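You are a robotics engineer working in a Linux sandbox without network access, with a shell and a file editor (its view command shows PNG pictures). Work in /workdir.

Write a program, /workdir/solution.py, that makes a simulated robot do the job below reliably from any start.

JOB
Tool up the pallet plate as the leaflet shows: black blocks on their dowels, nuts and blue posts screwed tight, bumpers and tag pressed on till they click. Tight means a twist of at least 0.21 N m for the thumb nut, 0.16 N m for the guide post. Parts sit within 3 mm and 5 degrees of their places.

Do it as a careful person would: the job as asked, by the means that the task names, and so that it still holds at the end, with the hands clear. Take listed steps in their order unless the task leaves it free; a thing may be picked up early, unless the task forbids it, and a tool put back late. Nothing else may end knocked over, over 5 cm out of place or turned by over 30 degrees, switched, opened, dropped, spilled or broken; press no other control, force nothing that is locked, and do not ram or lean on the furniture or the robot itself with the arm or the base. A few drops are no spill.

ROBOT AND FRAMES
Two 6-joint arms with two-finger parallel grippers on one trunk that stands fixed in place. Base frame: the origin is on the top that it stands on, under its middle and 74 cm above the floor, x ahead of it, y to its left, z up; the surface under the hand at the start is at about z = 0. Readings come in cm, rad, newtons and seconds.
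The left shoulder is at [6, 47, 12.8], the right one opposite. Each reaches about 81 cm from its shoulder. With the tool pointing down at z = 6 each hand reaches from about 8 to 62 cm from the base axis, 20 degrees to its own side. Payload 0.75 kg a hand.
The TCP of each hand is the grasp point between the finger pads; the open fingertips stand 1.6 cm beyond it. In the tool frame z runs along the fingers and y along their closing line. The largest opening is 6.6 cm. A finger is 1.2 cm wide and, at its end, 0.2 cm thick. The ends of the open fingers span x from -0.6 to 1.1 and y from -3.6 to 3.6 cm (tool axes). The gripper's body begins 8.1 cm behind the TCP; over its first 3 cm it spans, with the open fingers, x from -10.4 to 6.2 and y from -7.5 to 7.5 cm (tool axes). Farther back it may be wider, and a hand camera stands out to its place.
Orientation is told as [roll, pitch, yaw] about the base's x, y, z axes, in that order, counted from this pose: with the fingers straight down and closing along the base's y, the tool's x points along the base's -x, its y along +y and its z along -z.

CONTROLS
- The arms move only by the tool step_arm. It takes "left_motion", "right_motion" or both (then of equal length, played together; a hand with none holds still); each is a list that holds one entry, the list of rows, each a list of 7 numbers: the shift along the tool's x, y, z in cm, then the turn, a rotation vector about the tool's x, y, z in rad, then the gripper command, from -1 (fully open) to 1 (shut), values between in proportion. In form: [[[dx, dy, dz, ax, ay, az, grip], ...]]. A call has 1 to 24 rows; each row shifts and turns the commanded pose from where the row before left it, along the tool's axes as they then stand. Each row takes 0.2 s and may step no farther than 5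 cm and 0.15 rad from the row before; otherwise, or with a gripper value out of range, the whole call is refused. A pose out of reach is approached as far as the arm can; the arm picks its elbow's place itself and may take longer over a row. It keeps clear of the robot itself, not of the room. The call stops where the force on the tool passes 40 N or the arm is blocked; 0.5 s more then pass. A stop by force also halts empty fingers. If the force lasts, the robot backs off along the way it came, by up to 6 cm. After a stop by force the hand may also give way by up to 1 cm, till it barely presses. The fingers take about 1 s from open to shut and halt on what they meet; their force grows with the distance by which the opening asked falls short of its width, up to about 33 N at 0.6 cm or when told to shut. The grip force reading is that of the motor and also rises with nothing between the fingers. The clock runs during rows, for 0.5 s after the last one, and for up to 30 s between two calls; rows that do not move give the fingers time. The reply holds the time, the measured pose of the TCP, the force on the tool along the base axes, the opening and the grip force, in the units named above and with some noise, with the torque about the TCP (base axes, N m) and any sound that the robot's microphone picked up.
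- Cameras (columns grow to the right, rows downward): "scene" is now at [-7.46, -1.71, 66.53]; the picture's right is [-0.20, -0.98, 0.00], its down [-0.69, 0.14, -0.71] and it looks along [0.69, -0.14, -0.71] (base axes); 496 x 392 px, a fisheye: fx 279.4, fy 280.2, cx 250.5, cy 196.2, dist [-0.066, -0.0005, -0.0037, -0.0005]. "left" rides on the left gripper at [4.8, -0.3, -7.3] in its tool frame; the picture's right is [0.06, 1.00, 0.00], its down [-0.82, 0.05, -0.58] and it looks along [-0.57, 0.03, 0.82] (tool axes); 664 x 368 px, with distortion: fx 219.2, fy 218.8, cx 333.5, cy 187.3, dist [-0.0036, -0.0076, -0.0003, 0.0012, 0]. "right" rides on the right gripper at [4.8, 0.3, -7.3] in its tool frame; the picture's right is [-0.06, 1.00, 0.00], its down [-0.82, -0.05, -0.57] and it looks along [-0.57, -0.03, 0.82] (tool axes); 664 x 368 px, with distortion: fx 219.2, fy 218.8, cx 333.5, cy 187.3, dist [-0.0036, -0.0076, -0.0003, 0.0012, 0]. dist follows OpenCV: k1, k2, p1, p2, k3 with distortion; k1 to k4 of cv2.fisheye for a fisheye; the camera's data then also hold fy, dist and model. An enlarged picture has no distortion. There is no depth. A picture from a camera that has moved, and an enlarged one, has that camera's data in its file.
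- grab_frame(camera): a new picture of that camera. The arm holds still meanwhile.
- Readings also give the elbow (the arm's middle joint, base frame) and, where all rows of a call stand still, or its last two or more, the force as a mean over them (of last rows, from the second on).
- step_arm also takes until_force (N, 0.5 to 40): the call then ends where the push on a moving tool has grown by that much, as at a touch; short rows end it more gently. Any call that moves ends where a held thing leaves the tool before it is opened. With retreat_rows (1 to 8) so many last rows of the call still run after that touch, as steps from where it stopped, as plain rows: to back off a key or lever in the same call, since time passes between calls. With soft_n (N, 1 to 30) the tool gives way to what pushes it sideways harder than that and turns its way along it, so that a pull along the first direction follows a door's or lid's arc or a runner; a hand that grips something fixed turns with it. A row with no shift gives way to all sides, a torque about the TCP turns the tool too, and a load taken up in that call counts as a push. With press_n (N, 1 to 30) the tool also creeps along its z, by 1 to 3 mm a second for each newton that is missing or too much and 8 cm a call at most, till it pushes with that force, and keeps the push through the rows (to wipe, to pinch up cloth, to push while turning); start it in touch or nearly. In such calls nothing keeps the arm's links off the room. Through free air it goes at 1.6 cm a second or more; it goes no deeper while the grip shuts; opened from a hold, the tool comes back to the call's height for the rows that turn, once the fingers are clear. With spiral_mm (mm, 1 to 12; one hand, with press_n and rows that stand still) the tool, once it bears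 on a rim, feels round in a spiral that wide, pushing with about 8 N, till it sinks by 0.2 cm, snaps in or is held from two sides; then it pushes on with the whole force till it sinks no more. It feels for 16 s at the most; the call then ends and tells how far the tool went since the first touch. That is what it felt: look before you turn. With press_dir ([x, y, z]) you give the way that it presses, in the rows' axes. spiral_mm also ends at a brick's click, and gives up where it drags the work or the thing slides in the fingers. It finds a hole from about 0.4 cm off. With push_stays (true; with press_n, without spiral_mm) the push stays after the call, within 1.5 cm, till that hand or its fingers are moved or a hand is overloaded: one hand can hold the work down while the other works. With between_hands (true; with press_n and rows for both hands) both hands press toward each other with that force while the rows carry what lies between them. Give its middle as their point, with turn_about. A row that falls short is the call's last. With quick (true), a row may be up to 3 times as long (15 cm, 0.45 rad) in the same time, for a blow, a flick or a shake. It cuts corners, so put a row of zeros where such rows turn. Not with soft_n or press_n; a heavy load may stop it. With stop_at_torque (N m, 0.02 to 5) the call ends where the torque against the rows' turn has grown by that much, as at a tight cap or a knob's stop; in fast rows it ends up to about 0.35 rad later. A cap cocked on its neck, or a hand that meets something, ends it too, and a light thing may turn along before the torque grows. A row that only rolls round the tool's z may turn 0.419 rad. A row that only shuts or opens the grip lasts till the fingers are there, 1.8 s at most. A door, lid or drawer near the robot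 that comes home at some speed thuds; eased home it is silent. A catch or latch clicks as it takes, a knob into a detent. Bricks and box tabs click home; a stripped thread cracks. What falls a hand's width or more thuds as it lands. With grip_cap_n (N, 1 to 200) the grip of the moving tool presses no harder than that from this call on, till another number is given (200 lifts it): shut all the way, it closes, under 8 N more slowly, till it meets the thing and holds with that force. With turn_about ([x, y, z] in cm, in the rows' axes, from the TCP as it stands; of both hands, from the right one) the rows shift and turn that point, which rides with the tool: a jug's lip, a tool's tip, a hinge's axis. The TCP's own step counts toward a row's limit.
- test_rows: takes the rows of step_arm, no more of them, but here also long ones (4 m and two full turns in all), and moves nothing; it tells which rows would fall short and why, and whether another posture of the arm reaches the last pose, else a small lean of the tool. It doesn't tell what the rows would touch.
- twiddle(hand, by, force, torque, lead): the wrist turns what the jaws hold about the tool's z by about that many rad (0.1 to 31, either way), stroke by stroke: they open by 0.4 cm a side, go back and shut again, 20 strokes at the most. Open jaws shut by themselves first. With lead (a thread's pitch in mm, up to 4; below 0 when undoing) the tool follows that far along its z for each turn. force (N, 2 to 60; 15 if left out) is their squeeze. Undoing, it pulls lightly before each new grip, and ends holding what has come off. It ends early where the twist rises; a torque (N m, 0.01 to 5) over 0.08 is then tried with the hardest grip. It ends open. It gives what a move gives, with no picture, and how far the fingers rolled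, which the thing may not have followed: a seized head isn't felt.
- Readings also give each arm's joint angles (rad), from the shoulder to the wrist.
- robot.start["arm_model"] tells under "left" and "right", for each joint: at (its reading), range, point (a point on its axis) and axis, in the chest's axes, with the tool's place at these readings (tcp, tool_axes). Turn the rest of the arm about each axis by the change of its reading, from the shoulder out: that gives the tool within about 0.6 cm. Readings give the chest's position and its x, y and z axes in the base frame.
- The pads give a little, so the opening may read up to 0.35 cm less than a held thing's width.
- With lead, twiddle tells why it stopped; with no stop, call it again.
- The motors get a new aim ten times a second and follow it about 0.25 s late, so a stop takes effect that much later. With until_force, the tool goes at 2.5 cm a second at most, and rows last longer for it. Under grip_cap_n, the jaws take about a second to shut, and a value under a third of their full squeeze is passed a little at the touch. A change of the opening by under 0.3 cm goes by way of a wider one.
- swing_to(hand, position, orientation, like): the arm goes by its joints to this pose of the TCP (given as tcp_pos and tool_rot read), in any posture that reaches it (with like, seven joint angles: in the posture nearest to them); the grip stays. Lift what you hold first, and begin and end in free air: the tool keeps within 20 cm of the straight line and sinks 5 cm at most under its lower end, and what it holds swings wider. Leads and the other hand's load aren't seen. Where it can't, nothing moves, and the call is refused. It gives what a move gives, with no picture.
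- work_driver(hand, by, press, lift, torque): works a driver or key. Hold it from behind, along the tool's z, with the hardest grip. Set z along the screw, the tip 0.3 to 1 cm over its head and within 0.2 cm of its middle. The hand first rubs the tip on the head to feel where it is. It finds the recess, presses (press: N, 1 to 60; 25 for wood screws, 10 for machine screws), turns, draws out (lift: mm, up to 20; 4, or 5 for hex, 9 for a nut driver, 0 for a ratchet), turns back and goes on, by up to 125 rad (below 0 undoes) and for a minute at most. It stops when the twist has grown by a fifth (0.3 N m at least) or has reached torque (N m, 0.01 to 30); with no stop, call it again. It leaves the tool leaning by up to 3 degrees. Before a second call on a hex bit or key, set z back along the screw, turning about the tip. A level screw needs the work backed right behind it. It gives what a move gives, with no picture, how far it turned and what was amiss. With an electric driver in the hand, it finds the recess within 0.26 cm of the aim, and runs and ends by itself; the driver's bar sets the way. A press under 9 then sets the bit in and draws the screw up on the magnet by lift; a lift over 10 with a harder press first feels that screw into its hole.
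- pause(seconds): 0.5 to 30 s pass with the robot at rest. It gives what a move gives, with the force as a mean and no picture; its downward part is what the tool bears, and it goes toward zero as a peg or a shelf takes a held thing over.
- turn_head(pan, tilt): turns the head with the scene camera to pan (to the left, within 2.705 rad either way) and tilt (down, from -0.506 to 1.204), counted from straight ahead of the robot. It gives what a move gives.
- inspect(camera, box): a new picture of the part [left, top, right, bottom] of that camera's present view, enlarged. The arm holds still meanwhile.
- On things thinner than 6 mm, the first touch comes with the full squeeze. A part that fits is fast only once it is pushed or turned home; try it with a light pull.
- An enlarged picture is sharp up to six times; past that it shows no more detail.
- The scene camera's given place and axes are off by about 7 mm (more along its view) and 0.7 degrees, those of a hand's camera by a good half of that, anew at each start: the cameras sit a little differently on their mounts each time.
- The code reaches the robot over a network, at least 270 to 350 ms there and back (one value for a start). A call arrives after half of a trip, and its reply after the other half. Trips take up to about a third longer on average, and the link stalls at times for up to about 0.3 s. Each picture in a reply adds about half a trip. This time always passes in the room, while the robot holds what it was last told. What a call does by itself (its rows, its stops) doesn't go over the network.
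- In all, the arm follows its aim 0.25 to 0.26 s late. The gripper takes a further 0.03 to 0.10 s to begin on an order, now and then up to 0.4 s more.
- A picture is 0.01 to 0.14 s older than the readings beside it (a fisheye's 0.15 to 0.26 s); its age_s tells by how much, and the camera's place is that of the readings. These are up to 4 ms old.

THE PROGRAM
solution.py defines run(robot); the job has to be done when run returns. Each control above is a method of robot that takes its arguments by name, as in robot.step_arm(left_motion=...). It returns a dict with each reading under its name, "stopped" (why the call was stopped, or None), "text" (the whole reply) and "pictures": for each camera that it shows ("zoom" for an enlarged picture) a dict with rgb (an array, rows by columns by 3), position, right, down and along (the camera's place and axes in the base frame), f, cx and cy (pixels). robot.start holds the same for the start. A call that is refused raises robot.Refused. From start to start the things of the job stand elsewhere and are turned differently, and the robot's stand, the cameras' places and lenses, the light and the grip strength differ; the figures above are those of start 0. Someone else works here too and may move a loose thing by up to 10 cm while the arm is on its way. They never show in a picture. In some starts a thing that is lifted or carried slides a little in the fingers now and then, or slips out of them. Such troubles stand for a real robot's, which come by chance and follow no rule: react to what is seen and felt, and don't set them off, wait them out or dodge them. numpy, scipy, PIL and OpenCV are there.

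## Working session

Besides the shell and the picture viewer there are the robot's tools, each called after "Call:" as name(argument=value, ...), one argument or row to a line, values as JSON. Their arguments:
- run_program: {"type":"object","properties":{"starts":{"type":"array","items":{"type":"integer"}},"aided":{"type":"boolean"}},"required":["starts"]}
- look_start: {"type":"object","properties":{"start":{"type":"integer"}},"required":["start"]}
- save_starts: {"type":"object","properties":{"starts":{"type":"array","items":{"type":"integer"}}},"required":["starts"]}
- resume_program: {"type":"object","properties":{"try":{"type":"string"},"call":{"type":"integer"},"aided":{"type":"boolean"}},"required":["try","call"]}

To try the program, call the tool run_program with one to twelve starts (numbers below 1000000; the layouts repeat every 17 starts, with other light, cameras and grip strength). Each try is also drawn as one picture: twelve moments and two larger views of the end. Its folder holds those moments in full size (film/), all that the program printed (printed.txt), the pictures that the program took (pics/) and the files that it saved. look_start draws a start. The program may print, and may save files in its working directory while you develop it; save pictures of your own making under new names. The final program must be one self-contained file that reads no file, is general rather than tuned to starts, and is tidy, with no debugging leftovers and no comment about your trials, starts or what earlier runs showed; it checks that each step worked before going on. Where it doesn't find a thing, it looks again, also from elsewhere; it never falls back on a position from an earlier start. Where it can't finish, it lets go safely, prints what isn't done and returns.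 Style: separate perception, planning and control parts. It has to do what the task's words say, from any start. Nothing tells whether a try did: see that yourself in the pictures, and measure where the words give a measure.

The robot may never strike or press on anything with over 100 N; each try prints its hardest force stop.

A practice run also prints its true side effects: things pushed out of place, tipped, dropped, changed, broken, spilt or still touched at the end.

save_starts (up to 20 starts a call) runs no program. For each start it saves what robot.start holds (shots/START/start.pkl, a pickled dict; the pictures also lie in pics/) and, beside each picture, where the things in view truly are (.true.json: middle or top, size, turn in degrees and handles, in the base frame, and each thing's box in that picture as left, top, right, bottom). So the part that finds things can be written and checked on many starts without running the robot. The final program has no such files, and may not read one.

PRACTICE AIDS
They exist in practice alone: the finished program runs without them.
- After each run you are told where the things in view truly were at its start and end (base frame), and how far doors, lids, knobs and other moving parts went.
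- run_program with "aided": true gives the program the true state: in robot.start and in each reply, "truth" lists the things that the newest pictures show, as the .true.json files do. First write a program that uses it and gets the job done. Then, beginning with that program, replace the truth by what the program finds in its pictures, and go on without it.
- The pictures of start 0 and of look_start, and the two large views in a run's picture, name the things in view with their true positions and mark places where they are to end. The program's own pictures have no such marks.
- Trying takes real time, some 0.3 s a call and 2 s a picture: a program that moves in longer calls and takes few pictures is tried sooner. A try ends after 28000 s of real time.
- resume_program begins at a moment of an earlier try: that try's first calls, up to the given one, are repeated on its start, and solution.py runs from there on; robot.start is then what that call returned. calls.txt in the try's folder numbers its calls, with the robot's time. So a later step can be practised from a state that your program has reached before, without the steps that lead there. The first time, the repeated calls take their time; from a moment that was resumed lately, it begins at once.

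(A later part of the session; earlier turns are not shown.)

```bash
cd /workdir; cat dev/src/90_job.py; cat dev/src/25_world.py
```

```text
# ======================================================================================
# The job
# ======================================================================================

@dataclass
class Plan:
    worth: float
    grip: np.ndarray = None
    hand: Hand = None
    part: Thing = None
    method: callable = None


class Job:
    TRIES = 10
    TILES = [(42, 42), (42, 14), (42, -14), (42, -42), (14, -33), (14, 0), (14, 33)]

    def __init__(self, robot):
        self.robot = robot  # dbg
        self.world, self.head = World(), Head(robot)
        self.hands = [Hand(Arm(robot, name), self.world) for name in ("left", "right")]

    def use(self, hand):
        """Gets the other hand out of the way."""
        for other in self.hands:
            if other is not hand:
                other.park()
        return hand

    def prepare(self):
        """Finds the plate, the leaflet and the parts, and calibrates both arms."""
        world = self.world
        for hand in self.hands:
            hand.arm.swing(hand.arm.joints_for(hand.home))
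        world.furnish(self.locate_plate(), [hand.arm.chain.shoulder for hand in self.hands])
        self.locate_leaflet()
        for place in self.TILES:
            self.scan(place, 56)
        for hand in self.hands:
            calibrate(hand.arm, world.plate)
            hand.arm.swing(hand.arm.joints_for(hand.home))
        refit(*(hand.arm.calibration for hand in self.hands))
        for hand in self.hands: print(hand.arm.calibration.values)  # dbg
        self.seek()

    def locate_plate(self):
        for x, y in ((28, 0), (30, 8), (30, -8), (22, 0), (36, 0)):
            view, guess = self.head.look((x, y, 0), 68), upright(x, y, PLATE_TOP)
            fit = find_plate(view, guess, np.array([4, 4, 1.5, 0.01, 0.01, 0.15]), guess, 75)
            print('plate', fit and (round(fit.score, 2), fit.count, twist_of(fit.pose)))  # dbg
            if fit and fit.score > 0.4:
                return upright(*view.on_level(view.project(fit.pose[:3, 3]), PLATE_TOP), yaw_of(fit.pose))
        raise Setback("the plate is not to be seen")

    def locate_leaflet(self):
        plate = self.world.plate
        fits = (find_leaflet(self.head.look(apply(plate, (24, y, 8)), 76), plate) for y in (0, 10, -10))
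        fit = next((fit for fit in fits if fit.score > 0.4), None)
        if fit is None:
            raise Setback("the leaflet is not to be seen")
        stand = fit.pose @ inverse(SHEET)
        self.world.fixtures += [Thing("leaflet", fit.pose), Thing("leaflet stand", upright(*stand[:2, 3], 0, yaw_of(stand)))]

    def scan(self, place, span):
        view = self.head.look((*place[:2], 0), span)
        keep('tile', view)  # dbg
        self.world.note(find_parts(view, self.world))

    def seek(self):
        """Looks for the parts that are missing, beginning where one was lost: with the head, with the
        hands where the head cannot see, with the head more closely, and with the hands everywhere."""
        world, eye = self.world, self.head.lens.eye
        print('   seek', world.missing(), [(p.kind, p.place.round()) for p in world.parts if world.shortfall(p.kind) < 0], self.robot.t)  # dbg
        last_seen = [part.place for part in world.lost if part.kind in world.missing()][-1:]
        origin = (last_seen or [world.fixture("post holder").place])[0]
        spots, tiles = (world.spots(step, origin) for step in (3, 16))
        spots = spots[~hidden(eye, spots + (0, 0, 2.5), placed(world.fixtures), -0.1)]
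        self.seek_by_head(last_seen, 40)
        self.seek_by_hand(spots[np.linalg.norm(spots - origin, axis=1) < 12 * len(last_seen)])
        self.seek_by_head(self.TILES * len(last_seen), 56)
        self.seek_by_hand(spots[hidden(eye, spots + (0, 0, 1), placed(world.parts), 0.5)], 4)
        self.seek_by_head(tiles, 32)
        self.seek_by_hand(spots)
        print('   sought', world.missing(), self.robot.t)  # dbg

    def seek_by_head(self, places, span):
        for place in places:
            if self.world.missing():
                self.use(None)
                self.scan(place, span)

    def seek_by_hand(self, spots, most_looks=99):
        world = self.world
        for _ in range(most_looks):
            if not len(spots) or not world.missing():
                break
            spot, spots = spots[0], spots[1:]
            hand = min(self.hands, key=lambda hand: np.linalg.norm(hand.arm.chain.shoulder - spot))
            try:
                view = self.use(hand).look_round(spot, yaw_of(hand.planner().facing(pose_of(spot)) @ TOOL_DOWN), 18)
            except Setback:
                spots = spots[np.linalg.norm(spots - spot, axis=1) > 5]
                continue
            shown = view.sees(view.project(spots), 30) & ~hidden(view.eye, spots + (0, 0, 1), placed(world.parts), 1)
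            spots = spots[~shown | (np.linalg.norm(spots - spot, axis=1) > 14)]

    def choose(self, parts, method):
        """The best hand, part and grip by one of the planner's methods."""
        plans = [Plan(*options[0], hand, part, method) for hand in self.hands for part in parts
                 if (options := method(hand.planner(part), part.pose))]
        return max(plans, key=lambda plan: plan.worth, default=Plan(-np.inf))

    def pick_up(self, plan):
        """Looks at the part from close by, plans the grip anew and takes it."""
        hand, part = self.use(plan.hand), plan.part
        hand.locate(part, plan.grip)
        for worth, grip in plan.method(hand.planner(part), part.pose):
            if worth > min(plan.worth, Planner.AMPLE) - 0.8 and hand.can_take(part, grip):
                print('   plan', hand.arm.hand, part.kind, part.place.round(1), round(plan.worth, 2), round(worth, 2), twist_of(grip @ TOOL_DOWN).round(2), 'barred', len(part.barred_grips))  # dbg
                hand.take(part, grip)
                return hand
        raise Setback("it is harder to get at than it seemed")

    def fetch(self, kind, seat):
        """Returns a hand that holds a part of this kind and can bring it to the seat. If need be,
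        the part is first moved to a better spot, or a neighbour is taken out of the way."""
        for _ in range(5):
            if self.world.shortfall(kind) > 0:
                self.seek()
            parts = self.world.loose(kind)
            parts = [part for part in parts if self.world.level(part.place) == PLATE_TOP] or parts
            if not parts:
                raise Setback("it is not to be found")
            direct = self.choose(parts, partial(Planner.direct_grips, seat=seat))
            relay = self.choose(parts, Planner.any_grips) if direct.worth < 0.3 else direct
            if relay.worth < -1.6:
                self.clear_way(parts[0])
            elif relay.worth > direct.worth + 1:
                print('   relay')  # dbg
                self.set_aside(self.pick_up(relay), seat)
            else:
                return self.pick_up(direct)
        raise Setback("no hand can bring it to its seat")

    def clear_way(self, part):
        """Moves the loose neighbour that hinders most."""
        def hindrance(other):
            return min(other.shape.height, 10) + other.shape.radius + 5 - part.apart(other)

        print('   clear way')  # dbg
        for other in sorted(self.world.parts, key=hindrance, reverse=True):
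            if other is not part and not other.mounted and hindrance(other) > 0:
                plan = self.choose([other], Planner.any_grips)
                if plan.worth > -1:
                    return self.set_aside(self.pick_up(plan), self.world.next_seat(other.kind))
        part.failed_grips.clear()
        raise Setback("no hand can take it")

    def set_aside(self, hand, seat):
        """Has a hand stand its part on a free spot, if it can on one from which it is easily mounted."""
        planner, takers = hand.planner(), [taker.planner(hand.part) for taker in self.hands]
        takers = [taker for taker in takers if taker.posture(taker.facing(seat)) is not None]
        options = []
        for spot in planner.free_spots((16, 0)):
            if planner.posture(planner.facing(raised(spot, 6))) is None:
                continue
            if seating := planner.seating(inverse(hand.grasp), spot, min(hand.part.handling.period, np.pi)):
                worths = [worth for taker in takers for worth, _ in taker.direct_grips(seating[1], seat)]
                options.append((min(seating[0], max(worths, default=-9)), seating[1]))
                if options[-1][0] > Planner.AMPLE or len(options) > 15:
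                    break
        if not options:
            raise Setback("there is no free spot for it")
        hand.put_down(best_of(options)[1])

    def recover(self):
        """Leaves both hands empty."""
        for hand in self.hands:
            if hand.part and hand.has_lost_hold():
                hand.withdraw()
            elif hand.part:
                hand.rise(2 + hand.part.handling.entry)
                self.set_aside(hand, self.world.next_seat(hand.part.kind))

    def persist(self, task, tries):
        """Tries a task till it works out, whatever goes wrong in it."""
        for _ in range(tries):
            try:
                self.recover()
                task()
                return True
            except Exception as trouble:
                print(f"A setback: {trouble}.")
                if not isinstance(trouble, Setback): print(traceback.format_exc())  # dbg
                dump(self)  # dbg
        return False

    def work(self):
        """Takes the leaflet's steps in their order, as far as they work out."""
        if not self.persist(self.prepare, 2):
            return
        for kind, place in STEPS:
            seat = self.world.plate @ place
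            print('==', kind, seat[:3, 3], 't', self.robot.t)  # dbg
            dump(self)  # dbg
            if not self.persist(lambda: self.fetch(kind, seat).mount(seat), self.TRIES):
                return

    def finish(self):
        """Stands down whatever is still held, and takes the hands clear."""
        for hand in self.hands:
            if hand.part and not self.persist(self.recover, 2):
                with suppress(Setback):
                    hand.let_go()
        if self.world.plate is not None:
            self.persist(lambda: self.use(None), 3)


def run(robot):
    job = Job(robot)
    job.work()
    job.finish()
    undone = job.world.undone()
    print("Not done: " + ", ".join(kind for kind, _ in undone) + "." if undone else "The plate is tooled up.")


@dataclass(frozen=True)
class Handling:
    """How a kind of part is held and fastened."""
    holds: tuple            # heights of the TCP above the part's foot, the best first
    aside: float            # of the part's axis along the tool's x, where the pads have their middle
    period: float           # the turn after which the part fits again; 0 if it is round
    entry: float            # height above its seat at which it meets its peg or hole
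    rest: float = 0.0       # height above its seat down to which it slides freely
    fastening: str = "set"  # or "click" or "screw"
    tight: float = 0.0      # the twist that the job asks for, in N m


HANDLING = {
    "tag": Handling((1.87,), 0.3, 0, 0.69, 0.25, "click"),
    "bumper": Handling((2.05,), 0.3, 0, 1.18, 0.55, "click"),
    "long bar": Handling((2.1, 2.9), 0.2, 2 * np.pi, 3.46),
    "short bar": Handling((2.1, 2.9), 0.2, 2 * np.pi, 3.46),
    "nut": Handling((1.95,), 0.05, 0, 1.26, 0.75, "screw", 0.21),
    "pin": Handling((3.3,), 0.3, 0, 1.57),
    "low block": Handling((2.4, 3.0), 0.2, np.pi, 1.02),
    "tall block": Handling((7.2, 8.6), 0.0, np.pi, 1.02),
    "post": Handling((8.6, 12.0), 0.05, 0, 1.35, 0.55, "screw", 0.16),
}

# A stance is given by quarter turns as for Tipped. These are the ones into which a part may fall.
UPRIGHT, LYING, ON_WIDE_FACE, UPSIDE_DOWN = (0, 0), (0, 1), (1, 1), (0, 2)
FALLS = {"tag": [LYING, UPSIDE_DOWN], "bumper": [LYING, UPSIDE_DOWN], "nut": [LYING, UPSIDE_DOWN], "pin": [LYING],
         "low block": [LYING, ON_WIDE_FACE], "tall block": [LYING, ON_WIDE_FACE], "post": [LYING]}

STEEL, BLOCKS, BARS = ("nut", "pin"), ("low block", "tall block"), ("long bar", "short bar")
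SLABS, WALLS = ("plate", "post holder"), ("trunk", "fence", "back wall")

# The leaflet's steps in their order: each part's seat in the plate's frame.
STEPS = (
    [("tag", upright(*TAG_PEG))]
    + [("bumper", upright(*corner)) for corner in CORNERS]
    + [("long bar", upright(*LONG_STUD)), ("short bar", upright(*SHORT_STUD, yaw=np.pi))]
    + [("nut", upright(*LONG_STUD, 2.2)), ("nut", upright(*SHORT_STUD, 2.2))]
    + [("pin", upright(-5.55, LONG_STUD[1], 0.63)), ("pin", upright(4.4, SHORT_STUD[1], 0.63))]
    + [("low block", upright(*place, yaw=np.pi / 2)) for place in LOW_BLOCKS]
    + [("tall block", upright(*TALL_BLOCK))]
    + [("post", upright(*place)) for place in POST_STUDS])


@cache
def form_of(kind, stance):
    """The shape and the handling of a thing in a stance."""
    if stance == UPRIGHT:
        return SHAPES[kind], HANDLING.get(kind)
    shape = Tipped(SHAPES[kind], *stance)
    period = 0 if stance == UPSIDE_DOWN else np.pi if kind == "low block" else 2 * np.pi
    return shape, Handling((max(1.87, 0.75 * shape.height),), 0.3, period, 0)


@dataclass(eq=False)
class Thing:
    kind: str
    pose: np.ndarray = None
    stance: tuple = UPRIGHT
    doubtful: bool = False  # it may have fallen, and has not been examined since
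    touched: bool = False
    mounted: bool = False
    failed_grips: list = field(default_factory=list)
    barred_grips: list = field(default_factory=list)

    @property
    def shape(self):
        return form_of(self.kind, self.stance)[0]

    @property
    def handling(self):
        return form_of(self.kind, self.stance)[1]

    @property
    def place(self):
        return self.pose[:3, 3]

    def apart(self, other):
        return np.linalg.norm(self.place[:2] - other.place[:2])


def fallen_forms(kind):
    """A part of this kind in each stance that it may have after a fall."""
    return [Thing(kind, stance=stance, doubtful=True) for stance in [UPRIGHT] + FALLS.get(kind, [])]


def placed(things):
    return [(thing.shape, thing.pose) for thing in things]


class World:
    """What is known of the bench: the plate's pose, the parts, and the things to stay clear of."""

    def __init__(self):
        self.plate = None
        self.parts = []
        self.fixtures = []
        self.lost = []

    def furnish(self, plate, shoulders):
        self.plate = plate
        self.fixtures = [Thing(kind, plate @ upright(*place, -PLATE_TOP)) for kind, place in FURNITURE.items()]
        self.fixtures += [Thing("arm foot", upright(*shoulder[:2])) for shoulder in shoulders]
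        self.fixtures.append(Thing("trunk", np.eye(4)))

    def fixture(self, kind):
        return next(thing for thing in self.fixtures if thing.kind == kind)

    def on_bench(self, points):
        local = apply(inverse(self.plate), points)[..., :2]
        return np.all((local > BENCH[0] + 1.5) & (local < BENCH[1] - 1.5), axis=-1)

    def level(self, place):
        """The height of what a part would stand on there."""
        bars = [part for part in self.parts if part.mounted and part.kind in BARS]
        for thing in [*bars, *map(self.fixture, SLABS)]:
            slab = thing.shape.solids[0]
            if slab.distance(apply(inverse(thing.pose), [(*place[:2], thing.place[2] + 0.4)]))[0] < 0:
                return slab.profile[-1, 1] + PLATE_TOP * thing.mounted
        return 0.0

    def loose(self, kind):
        return [part for part in self.parts if part.kind == kind and not part.mounted]

    def shortfall(self, kind):
        return sum(wanted == kind for wanted, _ in STEPS) - sum(part.kind == kind for part in self.parts)

    def undone(self):
        return STEPS[sum(part.mounted for part in self.parts):]

    def next_seat(self, kind):
        return next(self.plate @ place for wanted, place in self.undone() + STEPS if wanted == kind)

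    def missing(self):
        return [kind for kind in HANDLING if self.shortfall(kind) > 0]

    def forms(self, kind):
        """What a part of this kind may look like: it stands upright, unless one is missing that a hand has touched."""
        if self.shortfall(kind) > 0 and any(part.kind == kind and part.touched for part in self.lost):
            return fallen_forms(kind)
        return [Thing(kind)]

    def credible(self, part):
        """Whether a part may be where it seems to be. One that may have fallen is not where a close
        look has found none, nor in a fixture; a steel one does not lie far from where it was lost."""
        if not part.doubtful:
            return self.on_bench(part.place)
        lost = [other for other in self.lost if other.kind == part.kind]
        fixtures = placed(thing for thing in self.fixtures if thing.kind not in SLABS)
        return (self.on_bench(part.place) and not overlaps(part.shape, part.pose, fixtures)
                and not any(other.doubtful and part.apart(other) < 1.5 for other in lost)
                and (part.kind not in STEEL or part.stance != LYING or any(part.apart(other) < 14 for other in lost)))

    def note(self, found):
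        """Takes in the parts found in one picture. A part that is new though none of its kind is
        missing has been moved there from nearby."""
        found, unmatched = list(found), [part for part in self.parts if not part.mounted]
        pairs = [(new, old) for new in found for old in unmatched if new.kind == old.kind]
        for new, old in sorted(pairs, key=lambda pair: pair[0].apart(pair[1])):
            if new in found and old in unmatched and new.apart(old) < (2.5 if self.shortfall(new.kind) > 0 else 12):
                if new.stance == old.stance == UPRIGHT and tilt_of(new.pose) + tilt_of(old.pose) < 0.04:
                    old.pose = new.pose
                found.remove(new)
                unmatched.remove(old)
        self.parts += found

    def lose(self, part):
        """Strikes a part off, and keeps in mind where it was last."""
        self.parts.remove(part)
        self.lost.append(part)

    def others(self, part=None, within=25):
        """Shapes and poses of the parts that may hide some of this one."""
        return placed(other for other in self.parts if other is not part and (part is None or other.apart(part) < within))

    def assembly(self):
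        """The plate with all that is mounted on it, in the plate's frame."""
        return Group([(PLATE, np.eye(4))]
                     + [(part.shape, inverse(self.plate) @ part.pose) for part in self.parts if part.mounted])

    def targets(self, shape, seat):
        """The pegs, or else the holes, that a part meets at its seat: as one shape, and its pose."""
        def met(pieces, pose):
            tops = [(*piece.at, piece.profile[-1, 1]) for piece in pieces]
            spots = apply(inverse(seat) @ pose, tops)
            return [piece for piece, spot in zip(pieces, spots)
                    if spot[2] > 0.3 and shape.distance(np.array([[*spot[:2], 0.7]]))[0] < 0]

        for part in self.parts:
            if part.mounted and part.shape.marks and not met(PLATE.solids, self.plate):
                if holes := met(part.shape.marks, part.pose):
                    return Shape([], holes), part.pose
        return Shape(met(PLATE.solids, self.plate)), self.plate

    def spots(self, step, near):
        """A grid of places on the bench in front of the robot, those near a place first."""
        grid = np.moveaxis(np.mgrid[step // 2:64:step, -64:65:step, 0:1], 0, -1).reshape(-1, 3).astype(float)
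        grid = grid[self.on_bench(grid)]
        return grid[np.argsort(np.linalg.norm(grid[:, :2] - near[:2], axis=1))]


def cloud_of(things):
    return np.vstack([apply(thing.pose, thing.shape.cloud) for thing in things])
```

```bash
cd /workdir; cat dev/src/00_head.py dev/src/10_geometry.py dev/src/20_shapes.py
```

```text
"""Tools up the pallet plate as its leaflet shows.

Lengths are in cm and angles in rad; a pose is a 4 x 4 matrix. The file has five parts:
geometry, the shapes of the things, perception, planning and control, and the job on top of them.
"""
import itertools
import re
from contextlib import suppress
from dataclasses import dataclass, field, replace
from functools import cache, cached_property, partial

import cv2
import numpy as np
from scipy.optimize import least_squares
from scipy.spatial.transform import Rotation

cv2.setNumThreads(1)


class Setback(Exception):
    """A step did not work out; it may be tried anew."""


# ======================================================================================
# Geometry
# ======================================================================================

TOOL_DOWN = np.diag([-1.0, 1.0, -1.0, 1.0])
HALF_TURN = np.diag([-1.0, -1.0, 1.0, 1.0])
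COMPASS = np.array([(np.cos(angle), np.sin(angle)) for angle in np.linspace(0, 2 * np.pi, 181) + 0.01])


def pose_of(position=(0, 0, 0), turn=(0, 0, 0)):
    """The pose with this origin and rotation vector."""
    pose = np.eye(4)
    pose[:3, :3] = cv2.Rodrigues(np.asarray(turn, float))[0]
    pose[:3, 3] = position
    return pose


def upright(x, y, z=0.0, yaw=0.0):
    return pose_of((x, y, z), (0, 0, yaw))


def tool_at(x, y, z, yaw):
    """The pose of a tool that points straight down."""
    return upright(x, y, z, yaw) @ TOOL_DOWN


def inverse(pose):
    out = np.eye(4)
    out[:3, :3] = pose[:3, :3].T
    out[:3, 3] = -pose[:3, :3].T @ pose[:3, 3]
    return out


def apply(pose, points):
    return np.asarray(points, float) @ pose[:3, :3].T + pose[:3, 3]


def twist_of(pose):
    """Origin and rotation vector of a pose, as six numbers."""
    axis = np.array([pose[2, 1] - pose[1, 2], pose[0, 2] - pose[2, 0], pose[1, 0] - pose[0, 1]]) / 2
    sine = np.sqrt(axis @ axis) + 1e-15
    angle = np.arctan2(sine, (np.trace(pose) - 2) / 2)
    turn = axis * angle / sine if angle < 3 else Rotation.from_matrix(pose[:3, :3]).as_rotvec()
    return np.concatenate([pose[:3, 3], turn])


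def from_twist(twist):
    return pose_of(twist[:3], twist[3:])


def shifted(pose, shift):
    """The pose moved along the axes of the frame that it is given in."""
    return pose_of(shift) @ pose


def raised(pose, height):
    return shifted(pose, (0, 0, height))


def yaw_of(pose):
    return np.arctan2(pose[1, 0], pose[0, 0])


def tilt_of(pose):
    return np.arccos(np.clip(pose[2, 2], -1, 1))


def levelled(pose):
    """The pose without its tilt, if that is slight."""
    return upright(*pose[:3, 3], yaw_of(pose)) if tilt_of(pose) < 0.04 else pose


def wrap(angle, period=2 * np.pi):
    return (angle + period / 2) % period - period / 2


def turns(period, count=24):
    """The turns about its axis that leave a part as good as it was."""
    return np.arange(0, 2 * np.pi - 1e-6, period or 2 * np.pi / count)


def cross(first, second):
    return first[..., [1, 2, 0]] * second[..., [2, 0, 1]] - first[..., [2, 0, 1]] * second[..., [1, 2, 0]]


def unit(vectors):
    return vectors / np.maximum(np.linalg.norm(vectors, axis=-1, keepdims=True), 1e-9)


def ranked(options):
    """Pairs of worth and choice, the best first."""
    return sorted(options, key=lambda option: -option[0])


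def best_of(options):
    return max(options, key=lambda option: option[0], default=None)


class Solid:
    """A convex body: a rectangle (half sides `core`) widened by the radius that `profile` gives
    for each height. With no core it is a body of revolution. Its contour always shows as an edge;
    `creases` numbers the profile's points whose rings show inside the contour too."""

    def __init__(self, profile, core=(0.0, 0.0), at=(0.0, 0.0), creases=()):
        self.profile = np.array(profile, float)
        self.core = np.array(core, float)
        self.at = np.array(at, float)
        self.creases = creases
        radius, height = self.profile.T
        slopes = unit(np.c_[np.diff(height), -np.diff(radius)])
        self.faces = np.vstack([[0, -1], slopes, [0, 1]])
        self.middle = np.r_[self.at, (height[0] + height[-1]) / 2]
        self.reach = np.hypot(np.hypot(*self.core) + radius.max(), (height[-1] - height[0]) / 2)
        angles = np.arange(16) * np.pi / 8
        ways = np.c_[np.cos(angles), np.sin(angles)]
        planes = [[0, 0, -1, -height[0]], [0, 0, 1, height[-1]]]
        for (r, z), (out, up) in zip(self.profile, slopes):
            offset = out * (np.abs(ways) @ self.core + ways @ self.at + r) + up * z
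            planes += np.c_[out * ways, np.full(16, up), offset].tolist()
        self.planes = np.array(planes)

    def ring(self, radius, spacing):
        """Points around the body at one radius, with their outward directions."""
        count = int(np.clip(np.pi * radius / 2 / spacing, 2, 12))
        points, ways = [], []
        for quarter in range(4):
            angles = (quarter + (np.arange(count) + 0.5) / count) * np.pi / 2
            way = np.c_[np.cos(angles), np.sin(angles)]
            points.append(np.sign(way) * self.core + radius * way)
            ways.append(way)
            out = np.round([np.cos(quarter * np.pi / 2), np.sin(quarter * np.pi / 2)])
            side = np.array([-out[1], out[0]])
            half = np.abs(side) @ self.core
            steps = min(int(2 * half / spacing), 40)
            along = ((np.arange(steps) + 0.5) / max(steps, 1) * 2 - 1) * half
            points.append(out * (self.core + radius) + along[:, None] * side)
            ways.append(np.tile(out, (steps, 1)))
        return np.vstack(points) + self.at, np.vstack(ways)

    @cache
    def rings(self, spacing):
        """The points of all rings, their directions, the normals below and above them, and which are creases."""
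        columns = []
        for index, (radius, height) in enumerate(self.profile):
            flat, ways = self.ring(radius, spacing)
            ones = np.ones(len(flat))
            normals = [np.c_[out * ways, up * ones] for out, up in self.faces[index:index + 2]]
            columns.append((np.c_[flat, height * ones], np.c_[-ways[:, 1], ways[:, 0], 0 * ones],
                            *normals, ones * (index in self.creases) > 0))
        return [np.concatenate(column) for column in zip(*columns)]

    def outline(self, eye, spacing):
        """Points on the edges that an eye sees, with the edges' directions."""
        spacing = 1.15 ** round(np.log(spacing) / np.log(1.15))
        ring, tangent, below, above, crease = self.rings(spacing)
        below, above = (np.sum((eye - ring) * normal, axis=1) > 0 for normal in (below, above))
        seen = np.where(crease, below | above, below ^ above)
        points, tangents = [ring[seen]], [tangent[seen]]
        corners = np.sign(COMPASS) * self.core + self.at
        for low, high, (out, up) in zip(self.profile, self.profile[1:], self.faces[1:]):
            if steps := min(int(np.hypot(*(high - low)) / spacing), 30):
                facing = out * (np.sum((eye[:2] - corners) * COMPASS, axis=1) - low[0]) + up * (eye[2] - low[1])
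                for k in np.flatnonzero(facing[1:] * facing[:-1] < 0):
                    start, end = (np.append(corners[k] + r * COMPASS[k], z) for r, z in (low, high))
                    points.append(start + ((np.arange(steps) + 0.5) / steps)[:, None] * (end - start))
                    tangents.append(np.tile(unit(end - start), (steps, 1)))
        return np.concatenate(points), np.concatenate(tangents)

    def hides(self, eye, points, margin):
        """Which points lie behind the body, grown by the margin."""
        hidden = np.zeros(len(points), bool)
        rays = points - eye
        share = np.clip(rays @ (self.middle - eye) / np.sum(rays * rays, axis=1), 0, 1)
        near = np.linalg.norm(eye + share[:, None] * rays - self.middle, axis=1) < self.reach + margin + 0.1
        if near.any():
            room = self.planes[:, 3] + margin - self.planes[:, :3] @ eye
            rate = rays[near] @ self.planes[:, :3].T
            limit = room / np.where(np.abs(rate) < 1e-9, 1e-9, rate)
            enter = np.where(rate < 0, limit, 0).max(axis=1)
            leave = np.where(rate >= 0, limit, 1).min(axis=1)
            hidden[near] = enter < np.minimum(leave, 1)
        return hidden

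    def distance(self, points):
        """About how far points lie outside the body."""
        flat = np.maximum(np.abs(points[:, :2] - self.at) - self.core, 0)
        side = np.linalg.norm(flat, axis=1) - self.profile[:, 0].max()
        end = np.abs(points[:, 2] - self.middle[2]) - (self.profile[-1, 1] - self.middle[2])
        return np.hypot(np.maximum(side, 0), np.maximum(end, 0)) + np.minimum(np.maximum(side, end), 0)

    def rim(self, index, spacing):
        """Points around the body at one point of its profile."""
        radius, height = self.profile[index]
        return np.insert(self.ring(radius, spacing)[0], 2, height, axis=1)

    def corners(self):
        return np.vstack([self.rim(index, max(radius / 3, self.core.max() / 2))
                          for index, (radius, _) in enumerate(self.profile)])


class Shape:
    """Convex solids, and flat marks such as the rims of holes: on top of them, or underneath."""

    inner = np.eye(4)

    def __init__(self, solids, marks=(), underneath=()):
        self.solids, self.marks, self.underneath = list(solids), list(marks), list(underneath)
        self.enclose(np.vstack([solid.corners() for solid in self.solids or self.marks]))

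    def enclose(self, hull):
        self.hull = hull
        self.height = hull[:, 2].max()
        self.radius = np.linalg.norm(hull[:, :2], axis=1).max()
        self.middle = (hull.min(axis=0) + hull.max(axis=0)) / 2

    @cached_property
    def cloud(self):
        """Points all over the surface; of those close together, the highest. The upper rim of a
        large body gets more of them."""
        spacing = max(0.7, self.radius / 10, self.height / 14)
        axes = [np.linspace(low, high, int((high - low) / spacing) + 2)
                for low, high in zip(self.hull.min(axis=0), self.hull.max(axis=0))]
        grid = np.stack(np.meshgrid(*axes), axis=-1).reshape(-1, 3)
        depth = self.distance(grid)
        points = np.vstack([self.hull[np.argsort(-self.hull[:, 2])], grid[(depth < 0.05) & (depth > -spacing / 2)]])
        points = points[np.unique(np.round(points / spacing / 0.7), axis=0, return_index=True)[1]]
        return np.vstack([points, self.solids[0].rim(-1, 0.5)]) if spacing > 1 else points

    def outline(self, eye, focal, pixels):
        """Visible edge points about so many pixels apart, their directions, and their owners."""
        points, tangents, owners = [], [], []
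        for index, piece in enumerate(self.solids + self.marks + self.underneath):
            if piece in self.solids or (piece in self.marks) == (eye[2] > piece.middle[2]):
                piece_points, piece_tangents = piece.outline(eye, pixels * np.linalg.norm(eye - piece.middle) / focal)
                points.append(piece_points)
                tangents.append(piece_tangents)
                owners.append(np.full(len(piece_points), index))
        points, tangents, owners = np.vstack(points), np.vstack(tangents), np.concatenate(owners)
        seen = np.ones(len(points), bool)
        for index, solid in enumerate(self.solids):
            seen[owners != index] &= ~solid.hides(eye, points[owners != index], -0.02)
        return points[seen], tangents[seen], owners[seen]

    def hides(self, eye, points, margin):
        return np.any([solid.hides(eye, points, margin) for solid in self.solids], axis=0)

    def distance(self, points):
        return np.min([solid.distance(points) for solid in self.solids], axis=0)


class Tipped(Shape):
    """A shape that is spun about its axis and then tipped over toward +x, each by quarter turns.
    The origin lies under its middle; `inner` is the pose that the upright shape has."""

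    def __init__(self, shape, spins, tips):
        self.shape = shape
        turn = pose_of(turn=(0, tips * np.pi / 2, 0)) @ upright(0, 0, 0, spins * np.pi / 2)
        self.inner = shifted(turn, -np.r_[apply(turn, shape.middle)[:2], apply(turn, shape.hull)[:, 2].min()])
        self.enclose(apply(self.inner, shape.hull))

    def inside(self, points):
        return apply(inverse(self.inner), points)

    def outline(self, eye, focal, pixels):
        points, tangents, owners = self.shape.outline(self.inside(eye), focal, pixels)
        return apply(self.inner, points), tangents @ self.inner[:3, :3].T, owners

    def hides(self, eye, points, margin):
        return self.shape.hides(self.inside(eye), self.inside(points), margin)

    def distance(self, points):
        return self.shape.distance(self.inside(points))


class Group:
    """Shapes that stand fixed to one another, each with its pose."""

    def __init__(self, members):
        self.members = members

    def outline(self, eye, focal, pixels):
        points, tangents, owners = [], [], []
        for index, (shape, pose) in enumerate(self.members):
            own_points, own_tangents, _ = shape.outline(apply(inverse(pose), eye), focal, pixels)
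            own_points = apply(pose, own_points)
            seen = ~hidden(eye, own_points, self.members[:index] + self.members[index + 1:])
            points.append(own_points[seen])
            tangents.append(own_tangents[seen] @ pose[:3, :3].T)
            owners.append(np.full(seen.sum(), index))
        return np.vstack(points), np.vstack(tangents), np.concatenate(owners)


def hidden(eye, points, shapes, margin=0.03):
    """Which points lie behind any of these shapes, each given with its pose."""
    covered = np.zeros(len(points), bool)
    for shape, pose in shapes:
        back = inverse(pose)
        covered |= shape.hides(apply(back, eye), apply(back, points), margin)
    return covered


def overlaps(shape, pose, shapes):
    """Whether a shape's middle lies inside one of these shapes, each given with its pose."""
    return any(other.distance(apply(inverse(place) @ pose, [shape.middle]))[0] < 0 for other, place in shapes)


def mark(x, y, z, radius, core=(0, 0)):
    """A flat outline on a level face."""
    return Solid([(radius, z - 1e-3), (radius, z)], core, (x, y))


# ======================================================================================
# The things of the job. A part's origin is the middle of its foot; the plate's is the middle of
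# its top face, with its label toward -x.
# ======================================================================================

def box(length, width, height, rounding, **more):
    return Solid([(rounding, 0), (rounding, height)], (length / 2 - rounding, width / 2 - rounding), **more)


def capped(radius, height, bevel_width, bevel_height):
    profile = [(radius, 0), (radius, height - bevel_height), (radius - bevel_width, height)]
    return Shape([Solid(profile, creases=[1, 2])], underneath=[mark(0, 0, 0, 0.42)])


def peg(x, y, radius, height, tip, taper):
    return Solid([(radius, 0), (radius, height - taper), (tip, height)], at=(x, y))


def stud(x, y, height):
    return Solid([(0.4, 0), (0.4, height - 0.08), (0.32, height)], at=(x, y), creases=[2])


def two_holes(x, z, radius):
    return [mark(x, 0, z, radius), mark(-x, 0, z, radius)]


def nest_bar(length, dowel_hole, pin_hole):
    holes = [mark(0, 0, 2.2, 0.46), mark(dowel_hole, 0, 2.2, 0.33), mark(-pin_hole, 0, 2.2, 0.43)]
    return Shape([box(length, 4.4, 2.2, 0.5, creases=[1])], holes)


PLATE_TOP, HOLDER_TOP = 1.2, 0.8
CORNERS = [(x, y) for y in (17.51, -17.51) for x in (8.45, -8.45)]
TAG_PEG = (-7.945, 0.26)
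LONG_STUD, SHORT_STUD = (0, 12.27), (0, 4.8)
POST_STUDS = [(3.32, -3.56), (-3.32, -3.56)]
LOW_BLOCKS = [(7.636, -10.595), (-7.636, -10.595)]
TALL_BLOCK = (0, -12.6)

PLATE = Shape(
    [peg(x, y, 0.4, 1.18, 0.28, 0.34) for x, y in CORNERS]
    + [peg(*TAG_PEG, 0.4, 0.69, 0.28, 0.29), stud(*LONG_STUD, 3.46), stud(*SHORT_STUD, 3.46)]
    + [peg(5.05, 12.27, 0.305, 1.39, 0.2, 0.25), peg(-4.02, 4.8, 0.305, 1.39, 0.2, 0.25)]
    + [stud(x, y, 1.35) for x, y in POST_STUDS]
    + [peg(x, y + side * 1.305, 0.305, 1.02, 0.2, 0.24) for x, y in LOW_BLOCKS for side in (1, -1)]
    + [peg(side * 1.91, TALL_BLOCK[1], 0.305, 1.02, 0.2, 0.24) for side in (1, -1)],
    [mark(0, 17.35, 0.05, 0.51), mark(0, -17.35, 0.05, 0.51), mark(-8.965, 10.035, 0.01, 0.02, (0.695, 3.515))])

# The leaflet's sheet in the frame of its stand, and the frames that are printed on it.
SHEET = pose_of((0, 0, 0.7), (0, -np.pi / 3, 0)) @ pose_of((14.85, 0, 0))
LEAFLET_PANELS = [(-1.25, 0, (4.3, 20.1)), (3.1, 0, (8.65, 10.05)), (-10.3, -9.9, (3.4, 6.4))]

SHAPES = {
    "tag": capped(1.5, 1.2, 0.15, 0.15),
    "bumper": capped(1.0, 2.0, 0.3, 0.38),
    "long bar": nest_bar(14.8, 5.05, 5.55),
    "short bar": nest_bar(11.6, 4.02, 4.4),
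    "nut": Shape([Solid([(1.26, 0.52), (1.38, 0.66), (1.38, 1.34), (1.26, 1.5)], creases=[0, 3]),
                  Solid([(0.84, 0), (0.9, 0.07), (0.9, 0.52)], creases=[0])],
                 [mark(0, 0, 1.5, 0.49)], [mark(0, 0, 0, 0.49)]),
    "pin": Shape([Solid([(0.28, 0), (0.4, 0.13), (0.4, 1.57)]),
                  Solid([(0.75, 1.57), (0.75, 2.56), (0.67, 2.64)], creases=[2]),
                  Solid([(0.4, 2.64), (0.4, 3.88), (0.18, 4.4)], creases=[2])]),
    "low block": Shape([box(4.8, 2.4, 3.6, 0.3)], two_holes(1.31, 3.6, 0.33), two_holes(1.31, 0, 0.33)),
    "tall block": Shape([Solid([(0.4, 0), (0.4, 8.68), (0.2, 9.35), (-0.2, 9.6)], (3.2, 1.4))],
                        two_holes(1.91, 9.6, 0.66), two_holes(1.91, 0, 0.33)),
    "post": capped(1.5, 13.7, 0.2, 0.2),
    "post holder": Shape([box(4.4, 12, HOLDER_TOP, 0.2)]),
    "pin holder": Shape([box(3.6, 9, 2.4, 0.2)]),
    "plate": Shape([box(20, 38, PLATE_TOP, 0.3)] + [
        Solid(piece.profile + (0, PLATE_TOP), at=piece.at) for piece in PLATE.solids]),
    "leaflet": Shape([Solid([(0.05, -0.3), (0.05, 0)], (14.8, 20.95))],
                     [mark(x, y, 0, 0.02, core) for x, y, core in LEAFLET_PANELS]),
    "leaflet stand": Shape([box(19.6, 42, 0.7, 0.1, at=(9.6, 0))]),
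    "snag": capped(1.5, 2.0, 0.1, 0.1),
    "stock": Shape([box(9, 13.5, 12, 0.2)]),
    "back wall": Shape([box(2, 60, 50, 0.1, at=(0, y)) for y in (-30, 30)]),
    "fence": Shape([box(90, 2, 50, 0.1)]),
    "arm foot": Shape([Solid([(10.6, 0), (10.6, 0.8)]), Solid([(7.3, 0), (7.3, 8)]), Solid([(5.5, 0), (5.5, 17)]),
                       box(12, 10, 8, 1, at=(-12, 0))]),
    "trunk": Shape([Solid([(5.4, 0), (5.4, 5)]), box(7.8, 7.8, 12, 1)]
                   + [Solid([(3.3, z), (3.3, z + 8)], at=(3 - 0.36 * z, 0)) for z in (12, 20, 28, 36)]),
}

# The bench's corners, and what is fixed on and around it, counted from the bolted plate.
BENCH = np.array([(-36, -60), (44, 60)])
FURNITURE = {"plate": (0, 0), "post holder": (7.95, -29), "pin holder": (9.45, 31), "stock": (36.4, 47.6),
             "back wall": (44, 0), "fence": (0, 67)}


OPEN = 6.6


class Fingers:
    """The two fingers at an opening, in the tool's frame."""

    FRONT, REAR, BACK = (0.87, 0.02, 1.6), (-0.12, 0.02, 1.6), (0.87, 0.2, 1.6)
    BACK_UP, REAR_UP = (1.415, 1.25, -1.0), (-0.825, 0.15, -1.0)
    WEDGE = [FRONT, REAR, BACK, (-0.13, 0.19, 1.6), (2.1, 2.4, -3.5), (-2.4, 0.4, -5.8), (-2.4, 2.6, -5.8),
             (2.0, 0.3, -5.8), (2.1, 2.6, -5.8)]
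    KNUCKLE = [(x, y, z) for x, z in ((2.1, -3.6), (2.85, -4.6), (2.6, -5.8), (2.2, -7.1), (-2.2, -6.0))
               for y in (0.5, 2.7)]

    def __init__(self, opening):
        self.opening = opening

    def sides(self, points):
        return [(np.array(points) + (0, self.opening / 2, 0)) * (1, side, 1) for side in (1, -1)]

    def outline(self, eye, focal, pixels):
        """The edges of the tips that stand out against the background for the hand's camera."""
        points, tangents = [], []
        for line in ((self.FRONT, self.REAR), (self.BACK, self.BACK_UP), (self.REAR, self.REAR_UP)):
            for start, end in self.sides(line):
                points.append(start + np.linspace(0.08, 0.92, 25)[:, None] * (end - start))
                tangents.append(np.tile(unit(end - start), (25, 1)))
        return np.vstack(points), np.vstack(tangents), np.zeros(150, int)

    def pieces(self):
        return self.sides(self.WEDGE) + self.sides(self.KNUCKLE)
```

```bash
cd /workdir; cat dev/src/40_find.py dev/src/42_survey.py
```

```text
# ======================================================================================
# Perception: the plate, the fingers and the parts
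# ======================================================================================

def merit(fit):
    return fit.score * fit.count ** 0.25


def all_round(fit):
    """How well the five worst of an outline's eight sides lie on edges; a line in the picture serves only two."""
    edges = fit.edges[0]
    if fit.count < 15:
        return 0.0
    outward = edges.normals * np.sign(np.sum(edges.normals * (edges.pixels - edges.pixels.mean(axis=0)), axis=1))[:, None]
    sides, agreement = np.round(np.arctan2(*outward.T) * 4 / np.pi) % 8, edges.match(fit.pose, 0.8)[2]
    return np.mean(sorted(agreement[sides == side].mean() for side in set(sides))[:5])


def find_plate(view, pose, spread, pivot, reach):
    fits = [fit_shape([view], PLATE, guess, spread, pivot, reach=4)
            for guess in match_pattern(view, PLATE, pose, spread, pivot, reach)]
    return max(fits, key=merit, default=None)


def find_fingers(view, opening):
    """Where the hand's camera truly sits in the tool's frame, by the fingertips that it sees."""
    fingers = Fingers(opening)
    pixels, normals, _ = trace(view, fingers, np.eye(4))
    shifts, _ = summits(slide(view, pixels, normals, int(view.focal * 0.13)), 6, apart=11)
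    guesses = [pose_of(view.pose[:3, :3] @ np.r_[shift * 10 / view.focal, depth])
               for shift in shifts for depth in (-0.4, 0.4)]
    spread = np.r_[[0.5] * 3, [1e-3] * 3]
    fit = max((fit_shape([view], fingers, guess, spread, reach=view.focal / 40) for guess in guesses),
              key=lambda fit: fit.score)
    return view.eye - fit.pose[:3, 3], fit.score


def candidates(view, shape, poses, reach, count):
    """The poses, slid level by up to `reach` cm from the given ones, that lie best on the edges,
    each with its score."""
    found = []
    for pose in poses:
        middle = apply(pose, (0, 0, 0.7 * shape.height))
        pixels, normals, _ = trace(view, shape, pose)
        scores = slide(view, pixels, normals, int(reach * view.focal / np.linalg.norm(middle - view.eye)) + 1)
        for shift, score in zip(*summits(scores, 2)):
            found.append((score, shifted(pose, view.on_level(view.project(middle) + shift, middle[2]) - middle)))
    return ranked(found)[:count]


def fit_standing(view, part, pose, others, reach):
    """A part on a level; one that has fallen may also lean on something."""
    turn = 0.08 if part.handling.period else 1e-4
    fit = fit_shape([view], part.shape, pose, np.r_[0.5, 0.5, 0.15, 0.004, 0.004, turn], others=others, reach=reach)
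    if part.doubtful:
        pivot = pose @ pose_of(part.shape.middle)
        leaning = fit_shape([view], part.shape, pose, np.r_[0.5, 0.5, 0.6, 0.1, 0.1, turn], pivot, others, 1.5 * reach)
        if leaning.score > fit.score + 0.1:
            return leaning
    return fit


def find_standing(view, part, others, radius):
    """A part within `radius` cm of where it is believed to be."""
    period = part.handling.period
    steps = np.arange(-(radius // 1.5), radius // 1.5 + 1) * 1.5
    poses = [shifted(part.pose, (x, y, 0)) @ upright(0, 0, 0, turn) for x in steps for y in steps
             for turn in ([-0.08, 0, 0.08] if period else [0])]
    fits = [fit_standing(view, part, pose, others, view.focal / 60)
            for _, pose in candidates(view, part.shape, poses, 1.0, 4)]
    for fit in fits:
        if overlaps(part.shape, fit.pose, others):
            fit.score = 0.0
    best = max(fits, key=lambda fit: merit(fit) * (1 - 0.05 * np.linalg.norm(fit.pose[:3, 3] - part.place)))
    if part.kind in BARS:
        both_ways = (fit_standing(view, part, pose, others, 3) for pose in (best.pose, best.pose @ HALF_TURN))
        best = max(both_ways, key=lambda fit: fit.score)
    return best


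def guess_stances(view, world, part):
    """The ways in which a part may have fallen about where it is believed to be, each as a part of its own."""
    guesses = [replace(part), replace(part, pose=part.pose @ HALF_TURN)]
    for form in fallen_forms(part.kind):
        poses = [upright(*part.place[:2], world.level(part.place), yaw)
                 for yaw in (turns(0, 36) if form.handling.period else [0])]
        guesses += [replace(form, pose=pose) for _, pose in candidates(view, form.shape, poses, 2.0, 6)]
    return [guess for guess in guesses if not overlaps(guess.shape, guess.pose, world.others(part))]


def weigh_stances(view, guesses, others):
    """Fits each guess to a view. Returns how much of each outline lies on edges against how much does
    not, and how well it does all round."""
    fits = [fit_standing(view, guess, guess.pose, others, view.focal / 60) for guess in guesses]
    for guess, fit in zip(guesses, fits):
        guess.pose = levelled(fit.pose)
    return np.array([((fit.score - 0.3) * fit.count, all_round(fit)) for fit in fits])


def find_held(view, shape, pose, tool):
    """A part between the fingers: it may have slid along the pads, or turned about their closing line."""
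    pivot = tool @ pose_of((0.3, 0, 0.8))
    spread = np.r_[0.3, 0.04, 0.3, 0.008, 0.06, 0.008]
    best = fit_shape([view], shape, pose, spread, pivot, reach=view.focal / 50)
    if best.score < 0.45:
        slips = [pose_of((x, 0, z), (0, turn, 0)) for x, z, turn in
                 itertools.product((-0.3, 0.3), (-0.3, 0.3, 0.8), (-0.3, -0.1, 0.1, 0.3))]
        rival = max((fit_shape([view], shape, pivot @ slip @ inverse(pivot) @ pose, spread, pivot, reach=view.focal / 50)
                     for slip in slips), key=merit)
        if merit(rival) > 1.15 * merit(best):
            return rival
    return best


def find_seat(wide, close, world, seat, targets, pose, held):
    """A seat as the hand's camera sees it: by the plate with all that is on it, and then by the
    seat's own pegs or holes, which are one shape with its pose."""
    guesses = [pose] + [guess for _, guess in candidates(close, targets, [pose], 0.6, 2)]
    fit = max((fit_shape([wide, close], world.assembly(), guess @ inverse(pose) @ world.plate,
                         np.r_[0.2, 0.2, 0.12, [0.005] * 3], pose_of(seat[:3, 3]), [held], wide.focal / 50)
               for guess in guesses), key=merit)
    show('plate', wide, fit, world.assembly(), world.plate, seat, [held])  # dbg
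    screens = [held] + [(shape, place) for shape, place in world.others() if place is not pose]
    seat, pose = (fit.pose @ inverse(world.plate) @ it for it in (seat, pose))
    fit = fit_shape([close], targets, pose, np.r_[0.15, 0.15, 0.02, 1e-4, 1e-4, 0.003], seat, screens, close.focal / 70)
    show('target', close, fit, targets, pose, seat, screens)  # dbg
    if fit.score > 0.4:
        seat = fit.pose @ inverse(pose) @ seat
    return upright(*seat[:3, 3], yaw_of(seat))


def find_leaflet(view, plate):
    """The pose of the leaflet's sheet, which leans on its stand behind the plate."""
    shape = SHAPES["leaflet"]
    poses = [plate @ upright(x, y, -PLATE_TOP, yaw) @ SHEET
             for x, y, yaw in itertools.product((14, 20), (-9, -3, 3, 9), np.linspace(-0.2, 0.2, 9))]
    fits = [fit_shape([view], shape, pose, np.r_[2, 2, 1, 0.02, 0.02, 0.05], pose_of(pose[:3, 3]), reach=8)
            for _, pose in candidates(view, shape, poses, 5, 4)]
    return max(fits, key=merit)


def tints(view, bench):
    """The kinds of parts that share a colour, each with a picture that is 1 where a pixel has that
    colour, -1 where it has not, and 0 where it cannot be told. Colours count against the grey of
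    the bench's pixels. Black may gleam, and steel mirrors anything pale."""
    image = cv2.GaussianBlur(view.rgb.astype(np.float32), (0, 0), 0.8)
    greys = image[bench[:, 1], bench[:, 0]]
    light = greys.mean(axis=1)
    image /= np.median(greys[light > 0.6 * np.percentile(light, 75)], axis=0) + 1
    red, green, blue = cv2.split(image)
    brightest = np.maximum(np.maximum(red, green), blue)
    warmth, yellowish = (red - blue) / (brightest + 0.1), green - blue > 0.6 * (red - blue)
    pale, glare = np.abs(warmth) < 0.42, (brightest > 1.6) | (view.rgb[..., 0] > 250)
    ground = cv2.medianBlur(np.uint8(np.minimum(100 * brightest, 255)), 61) / 100
    slope = np.sqrt(sum(np.mean(slope ** 2, axis=2) for slope in view.slopes))
    odd = cv2.morphologyEx(np.uint8((slope > 3) | (np.abs(brightest - ground) > 0.15)), cv2.MORPH_CLOSE, np.ones((5, 5)))
    masks = [(("post",), warmth < -0.45, False), (("bumper",), (warmth > 0.42) & ~yellowish, False),
             (("tag", *BARS), (warmth > 0.25) & yellowish, glare),
             (BLOCKS, pale & (brightest < 0.45), False), (BLOCKS, pale & (brightest < 0.72), False),
             (STEEL, pale & (brightest > 0.25) & (odd > 0), pale & (brightest > 0.25))]
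    return [(kinds, np.float32(np.where(mask, 1, unsure - 1.0) * (view.blind == 0))) for kinds, mask, unsure in masks]


def overlay(view, evidence, shape, pose, pixel):
    """Slides a shape's silhouette over a pixel to where it is best filled and framed by the
    evidence. Returns how well, 2 at best, and the shape's pose."""
    corners = view.project(apply(pose, shape.hull))
    span = np.ptp(corners, axis=0)
    zoom, rim = min(1.0, 40 / span.max()), 3
    origin = zoom * corners.min(axis=0) - rim
    inside = np.zeros((zoom * span[::-1] + 2 * rim + 2).astype(int), np.uint8)
    cv2.fillConvexPoly(inside, cv2.convexHull(np.round(zoom * corners - origin).astype(np.int32)), 1)
    frame = cv2.dilate(inside, np.ones((2 * rim + 1,) * 2)) - inside
    pattern = np.float32(inside / inside.sum() - frame / frame.sum())
    last = np.array(inside.shape[::-1]) - 1
    around = cv2.warpAffine(evidence, np.c_[zoom * np.eye(2), last - zoom * pixel], (2 * last + 1).tolist())
    _, score, _, corner = cv2.minMaxLoc(cv2.matchTemplate(around, pattern, cv2.TM_CCORR) - 4.0 * (inside[::-1, ::-1] == 0))
    middle = apply(pose, shape.middle)
    shift = pixel + (corner - last - origin) / zoom
    return score, shifted(pose, view.on_level(view.project(middle) + shift, middle[2]) - middle)


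def overlay_standing(view, world, evidence, form, pixel):
    """How well a part of this form matches the evidence at a pixel, and its pose."""
    shape, period = form.shape, form.handling.period

    def standing(pixel):
        level = world.level(view.on_level(pixel, shape.middle[2] + 1))
        return upright(*view.on_level(pixel, shape.middle[2] + level)[:2], level)

    pose = standing(pixel)
    if form.kind in STEEL:
        poses = [pose @ upright(0, 0, 0, turn) for turn in (turns(0, 48) if period else [0])]
        score, pose = candidates(view, shape, poses, 1.8, 1)[0]
        inside = view.project(apply(pose, 0.7 * shape.hull + 0.3 * shape.middle))
        return 2.0 * (score > 0.26 and np.mean(sample(evidence, inside[None]) < -0.5) < 0.12), pose
    for tried in (turns(0, 20)[:10], (-0.16, -0.08, 0, 0.08, 0.16)) if period else [[0]]:
        cover, pose = best_of(overlay(view, evidence, shape, pose @ upright(0, 0, 0, turn), pixel) for turn in tried)
        pose = standing(view.project(apply(pose, shape.middle))) @ upright(0, 0, 0, yaw_of(pose))
        if cover < 0.6:
            break
    return cover, pose


def convincing(fit, form, cover):
    if form.kind in STEEL:
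        return all_round(fit) > 0.27 if form.stance == LYING else fit.score > 0.45 and fit.count > 15
    return fit.score > 0.9 - 0.28 * cover and fit.count > 15


def identify(view, world, forms, evidence, pixel, found):
    """The parts of these forms that may be what shows at a pixel, each with its merit."""
    options = []
    for form in forms:
        cover, pose = overlay_standing(view, world, evidence, form, pixel)
        middle = apply(pose, form.shape.middle)
        behind = view.on_level(view.project(middle), 0.3)
        alike = [part for part in found if part.kind == form.kind or not form.doubtful]
        if cover > 0.9 and not hidden(view.eye, behind[None], placed(alike))[0]:
            fit = fit_standing(view, form, pose, placed(found), 0.4 * view.focal / np.linalg.norm(middle - view.eye) + 2)
            print('      ?', form.kind, form.stance, pixel, round(cover, 2), round(fit.score, 2), fit.count, fit.pose[:3, 3].round(1))  # dbg
            if convincing(fit, form, cover):
                seen = fit.pose if tilt_of(fit.pose) > 0.04 else upright(*fit.pose[:2, 3], pose[2, 3], yaw_of(fit.pose))
                options.append((merit(fit) * cover, replace(form, pose=seen)))
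    return options


def shows_whole(view, part):
    return view.sees(view.project(apply(part.pose, part.shape.hull * (1.15, 1.15, 1))), 1).mean() > 0.95


def bench_pixels(view, world):
    """A grid of the pixels that show the bench well enough, their places, and their sizes in cm."""
    pixels = np.moveaxis(np.mgrid[3:view.size[0] - 3:3, 3:view.size[1] - 3:3], 0, -1).reshape(-1, 2)
    points = view.on_level(pixels, 0.9)
    scale = np.linalg.norm(points - view.eye, axis=1) / view.focal
    on_bench = view.sees(pixels) & world.on_bench(points) & (scale < 0.17)
    return pixels[on_bench], points[on_bench], scale[on_bench]


def screens(world, kinds, fallen):
    """The things that may be mistaken for loose parts of these kinds, or have none of them on top."""
    things = [thing for thing in world.fixtures if thing.kind not in SLABS or (kinds == STEEL and not fallen)]
    things += [part for part in world.parts if part.mounted and (part.kind in kinds or not fallen)]
    return placed(things) + [(PLATE, world.plate)] * (kinds == STEEL)


def find_parts(view, world):
    """The loose parts that a picture shows on the bench."""
    pixels, points, scale = bench_pixels(view, world)
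    mounted, found = [part for part in world.parts if part.mounted], []
    for kinds, evidence in tints(view, pixels) if len(pixels) > 200 else ():
        forms = [form for kind in kinds for form in world.forms(kind)]
        depths = cv2.distanceTransform(np.uint8(evidence > 0), cv2.DIST_L2, 3)[pixels[:, 1], pixels[:, 0]] * scale
        seeds = np.flatnonzero(depths > 0.4)
        seeds = seeds[np.argsort(-depths[seeds])]
        known = screens(world, kinds, any(form.doubtful for form in forms)) + placed(found)
        seeds = seeds[~hidden(view.eye, points[seeds], known, 0.6)]
        for _ in range(20 if kinds == STEEL else 8):
            if not len(seeds):
                break
            spent = np.linalg.norm(points[seeds] - points[seeds[0]], axis=1) < 2 + depths[seeds[0]]
            options = identify(view, world, forms, evidence, pixels[seeds[0]], mounted + found)
            if option := best_of((worth, part) for worth, part in options if world.credible(part)):
                found.append(option[1])
                spent |= hidden(view.eye, points[seeds], placed(found[-1:]), 0.6)
            seeds = seeds[~spent]
    return [part for part in found if shows_whole(view, part)]


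def refresh(view, world):
    """Brings the world up to date with a picture from close by."""
    amiss = bool(world.missing())
    for part in world.parts:
        middle, others = apply(part.pose, part.shape.middle), world.others(part)
        if (not part.mounted and np.linalg.norm(middle - view.eye) < 0.12 * view.focal and shows_whole(view, part)
                and not hidden(view.eye, middle[None], others)[0]):
            fit = find_standing(view, part, others, 1.5)
            print('     track', part.kind, round(fit.score, 2), (fit.pose - part.pose)[:2, 3].round(1))  # dbg
            if fit.score > 0.4:
                part.pose = raised(levelled(fit.pose), part.pose[2, 3] - fit.pose[2, 3])
            amiss |= fit.score <= 0.4
    if amiss:
        world.note(find_parts(view, world))
```

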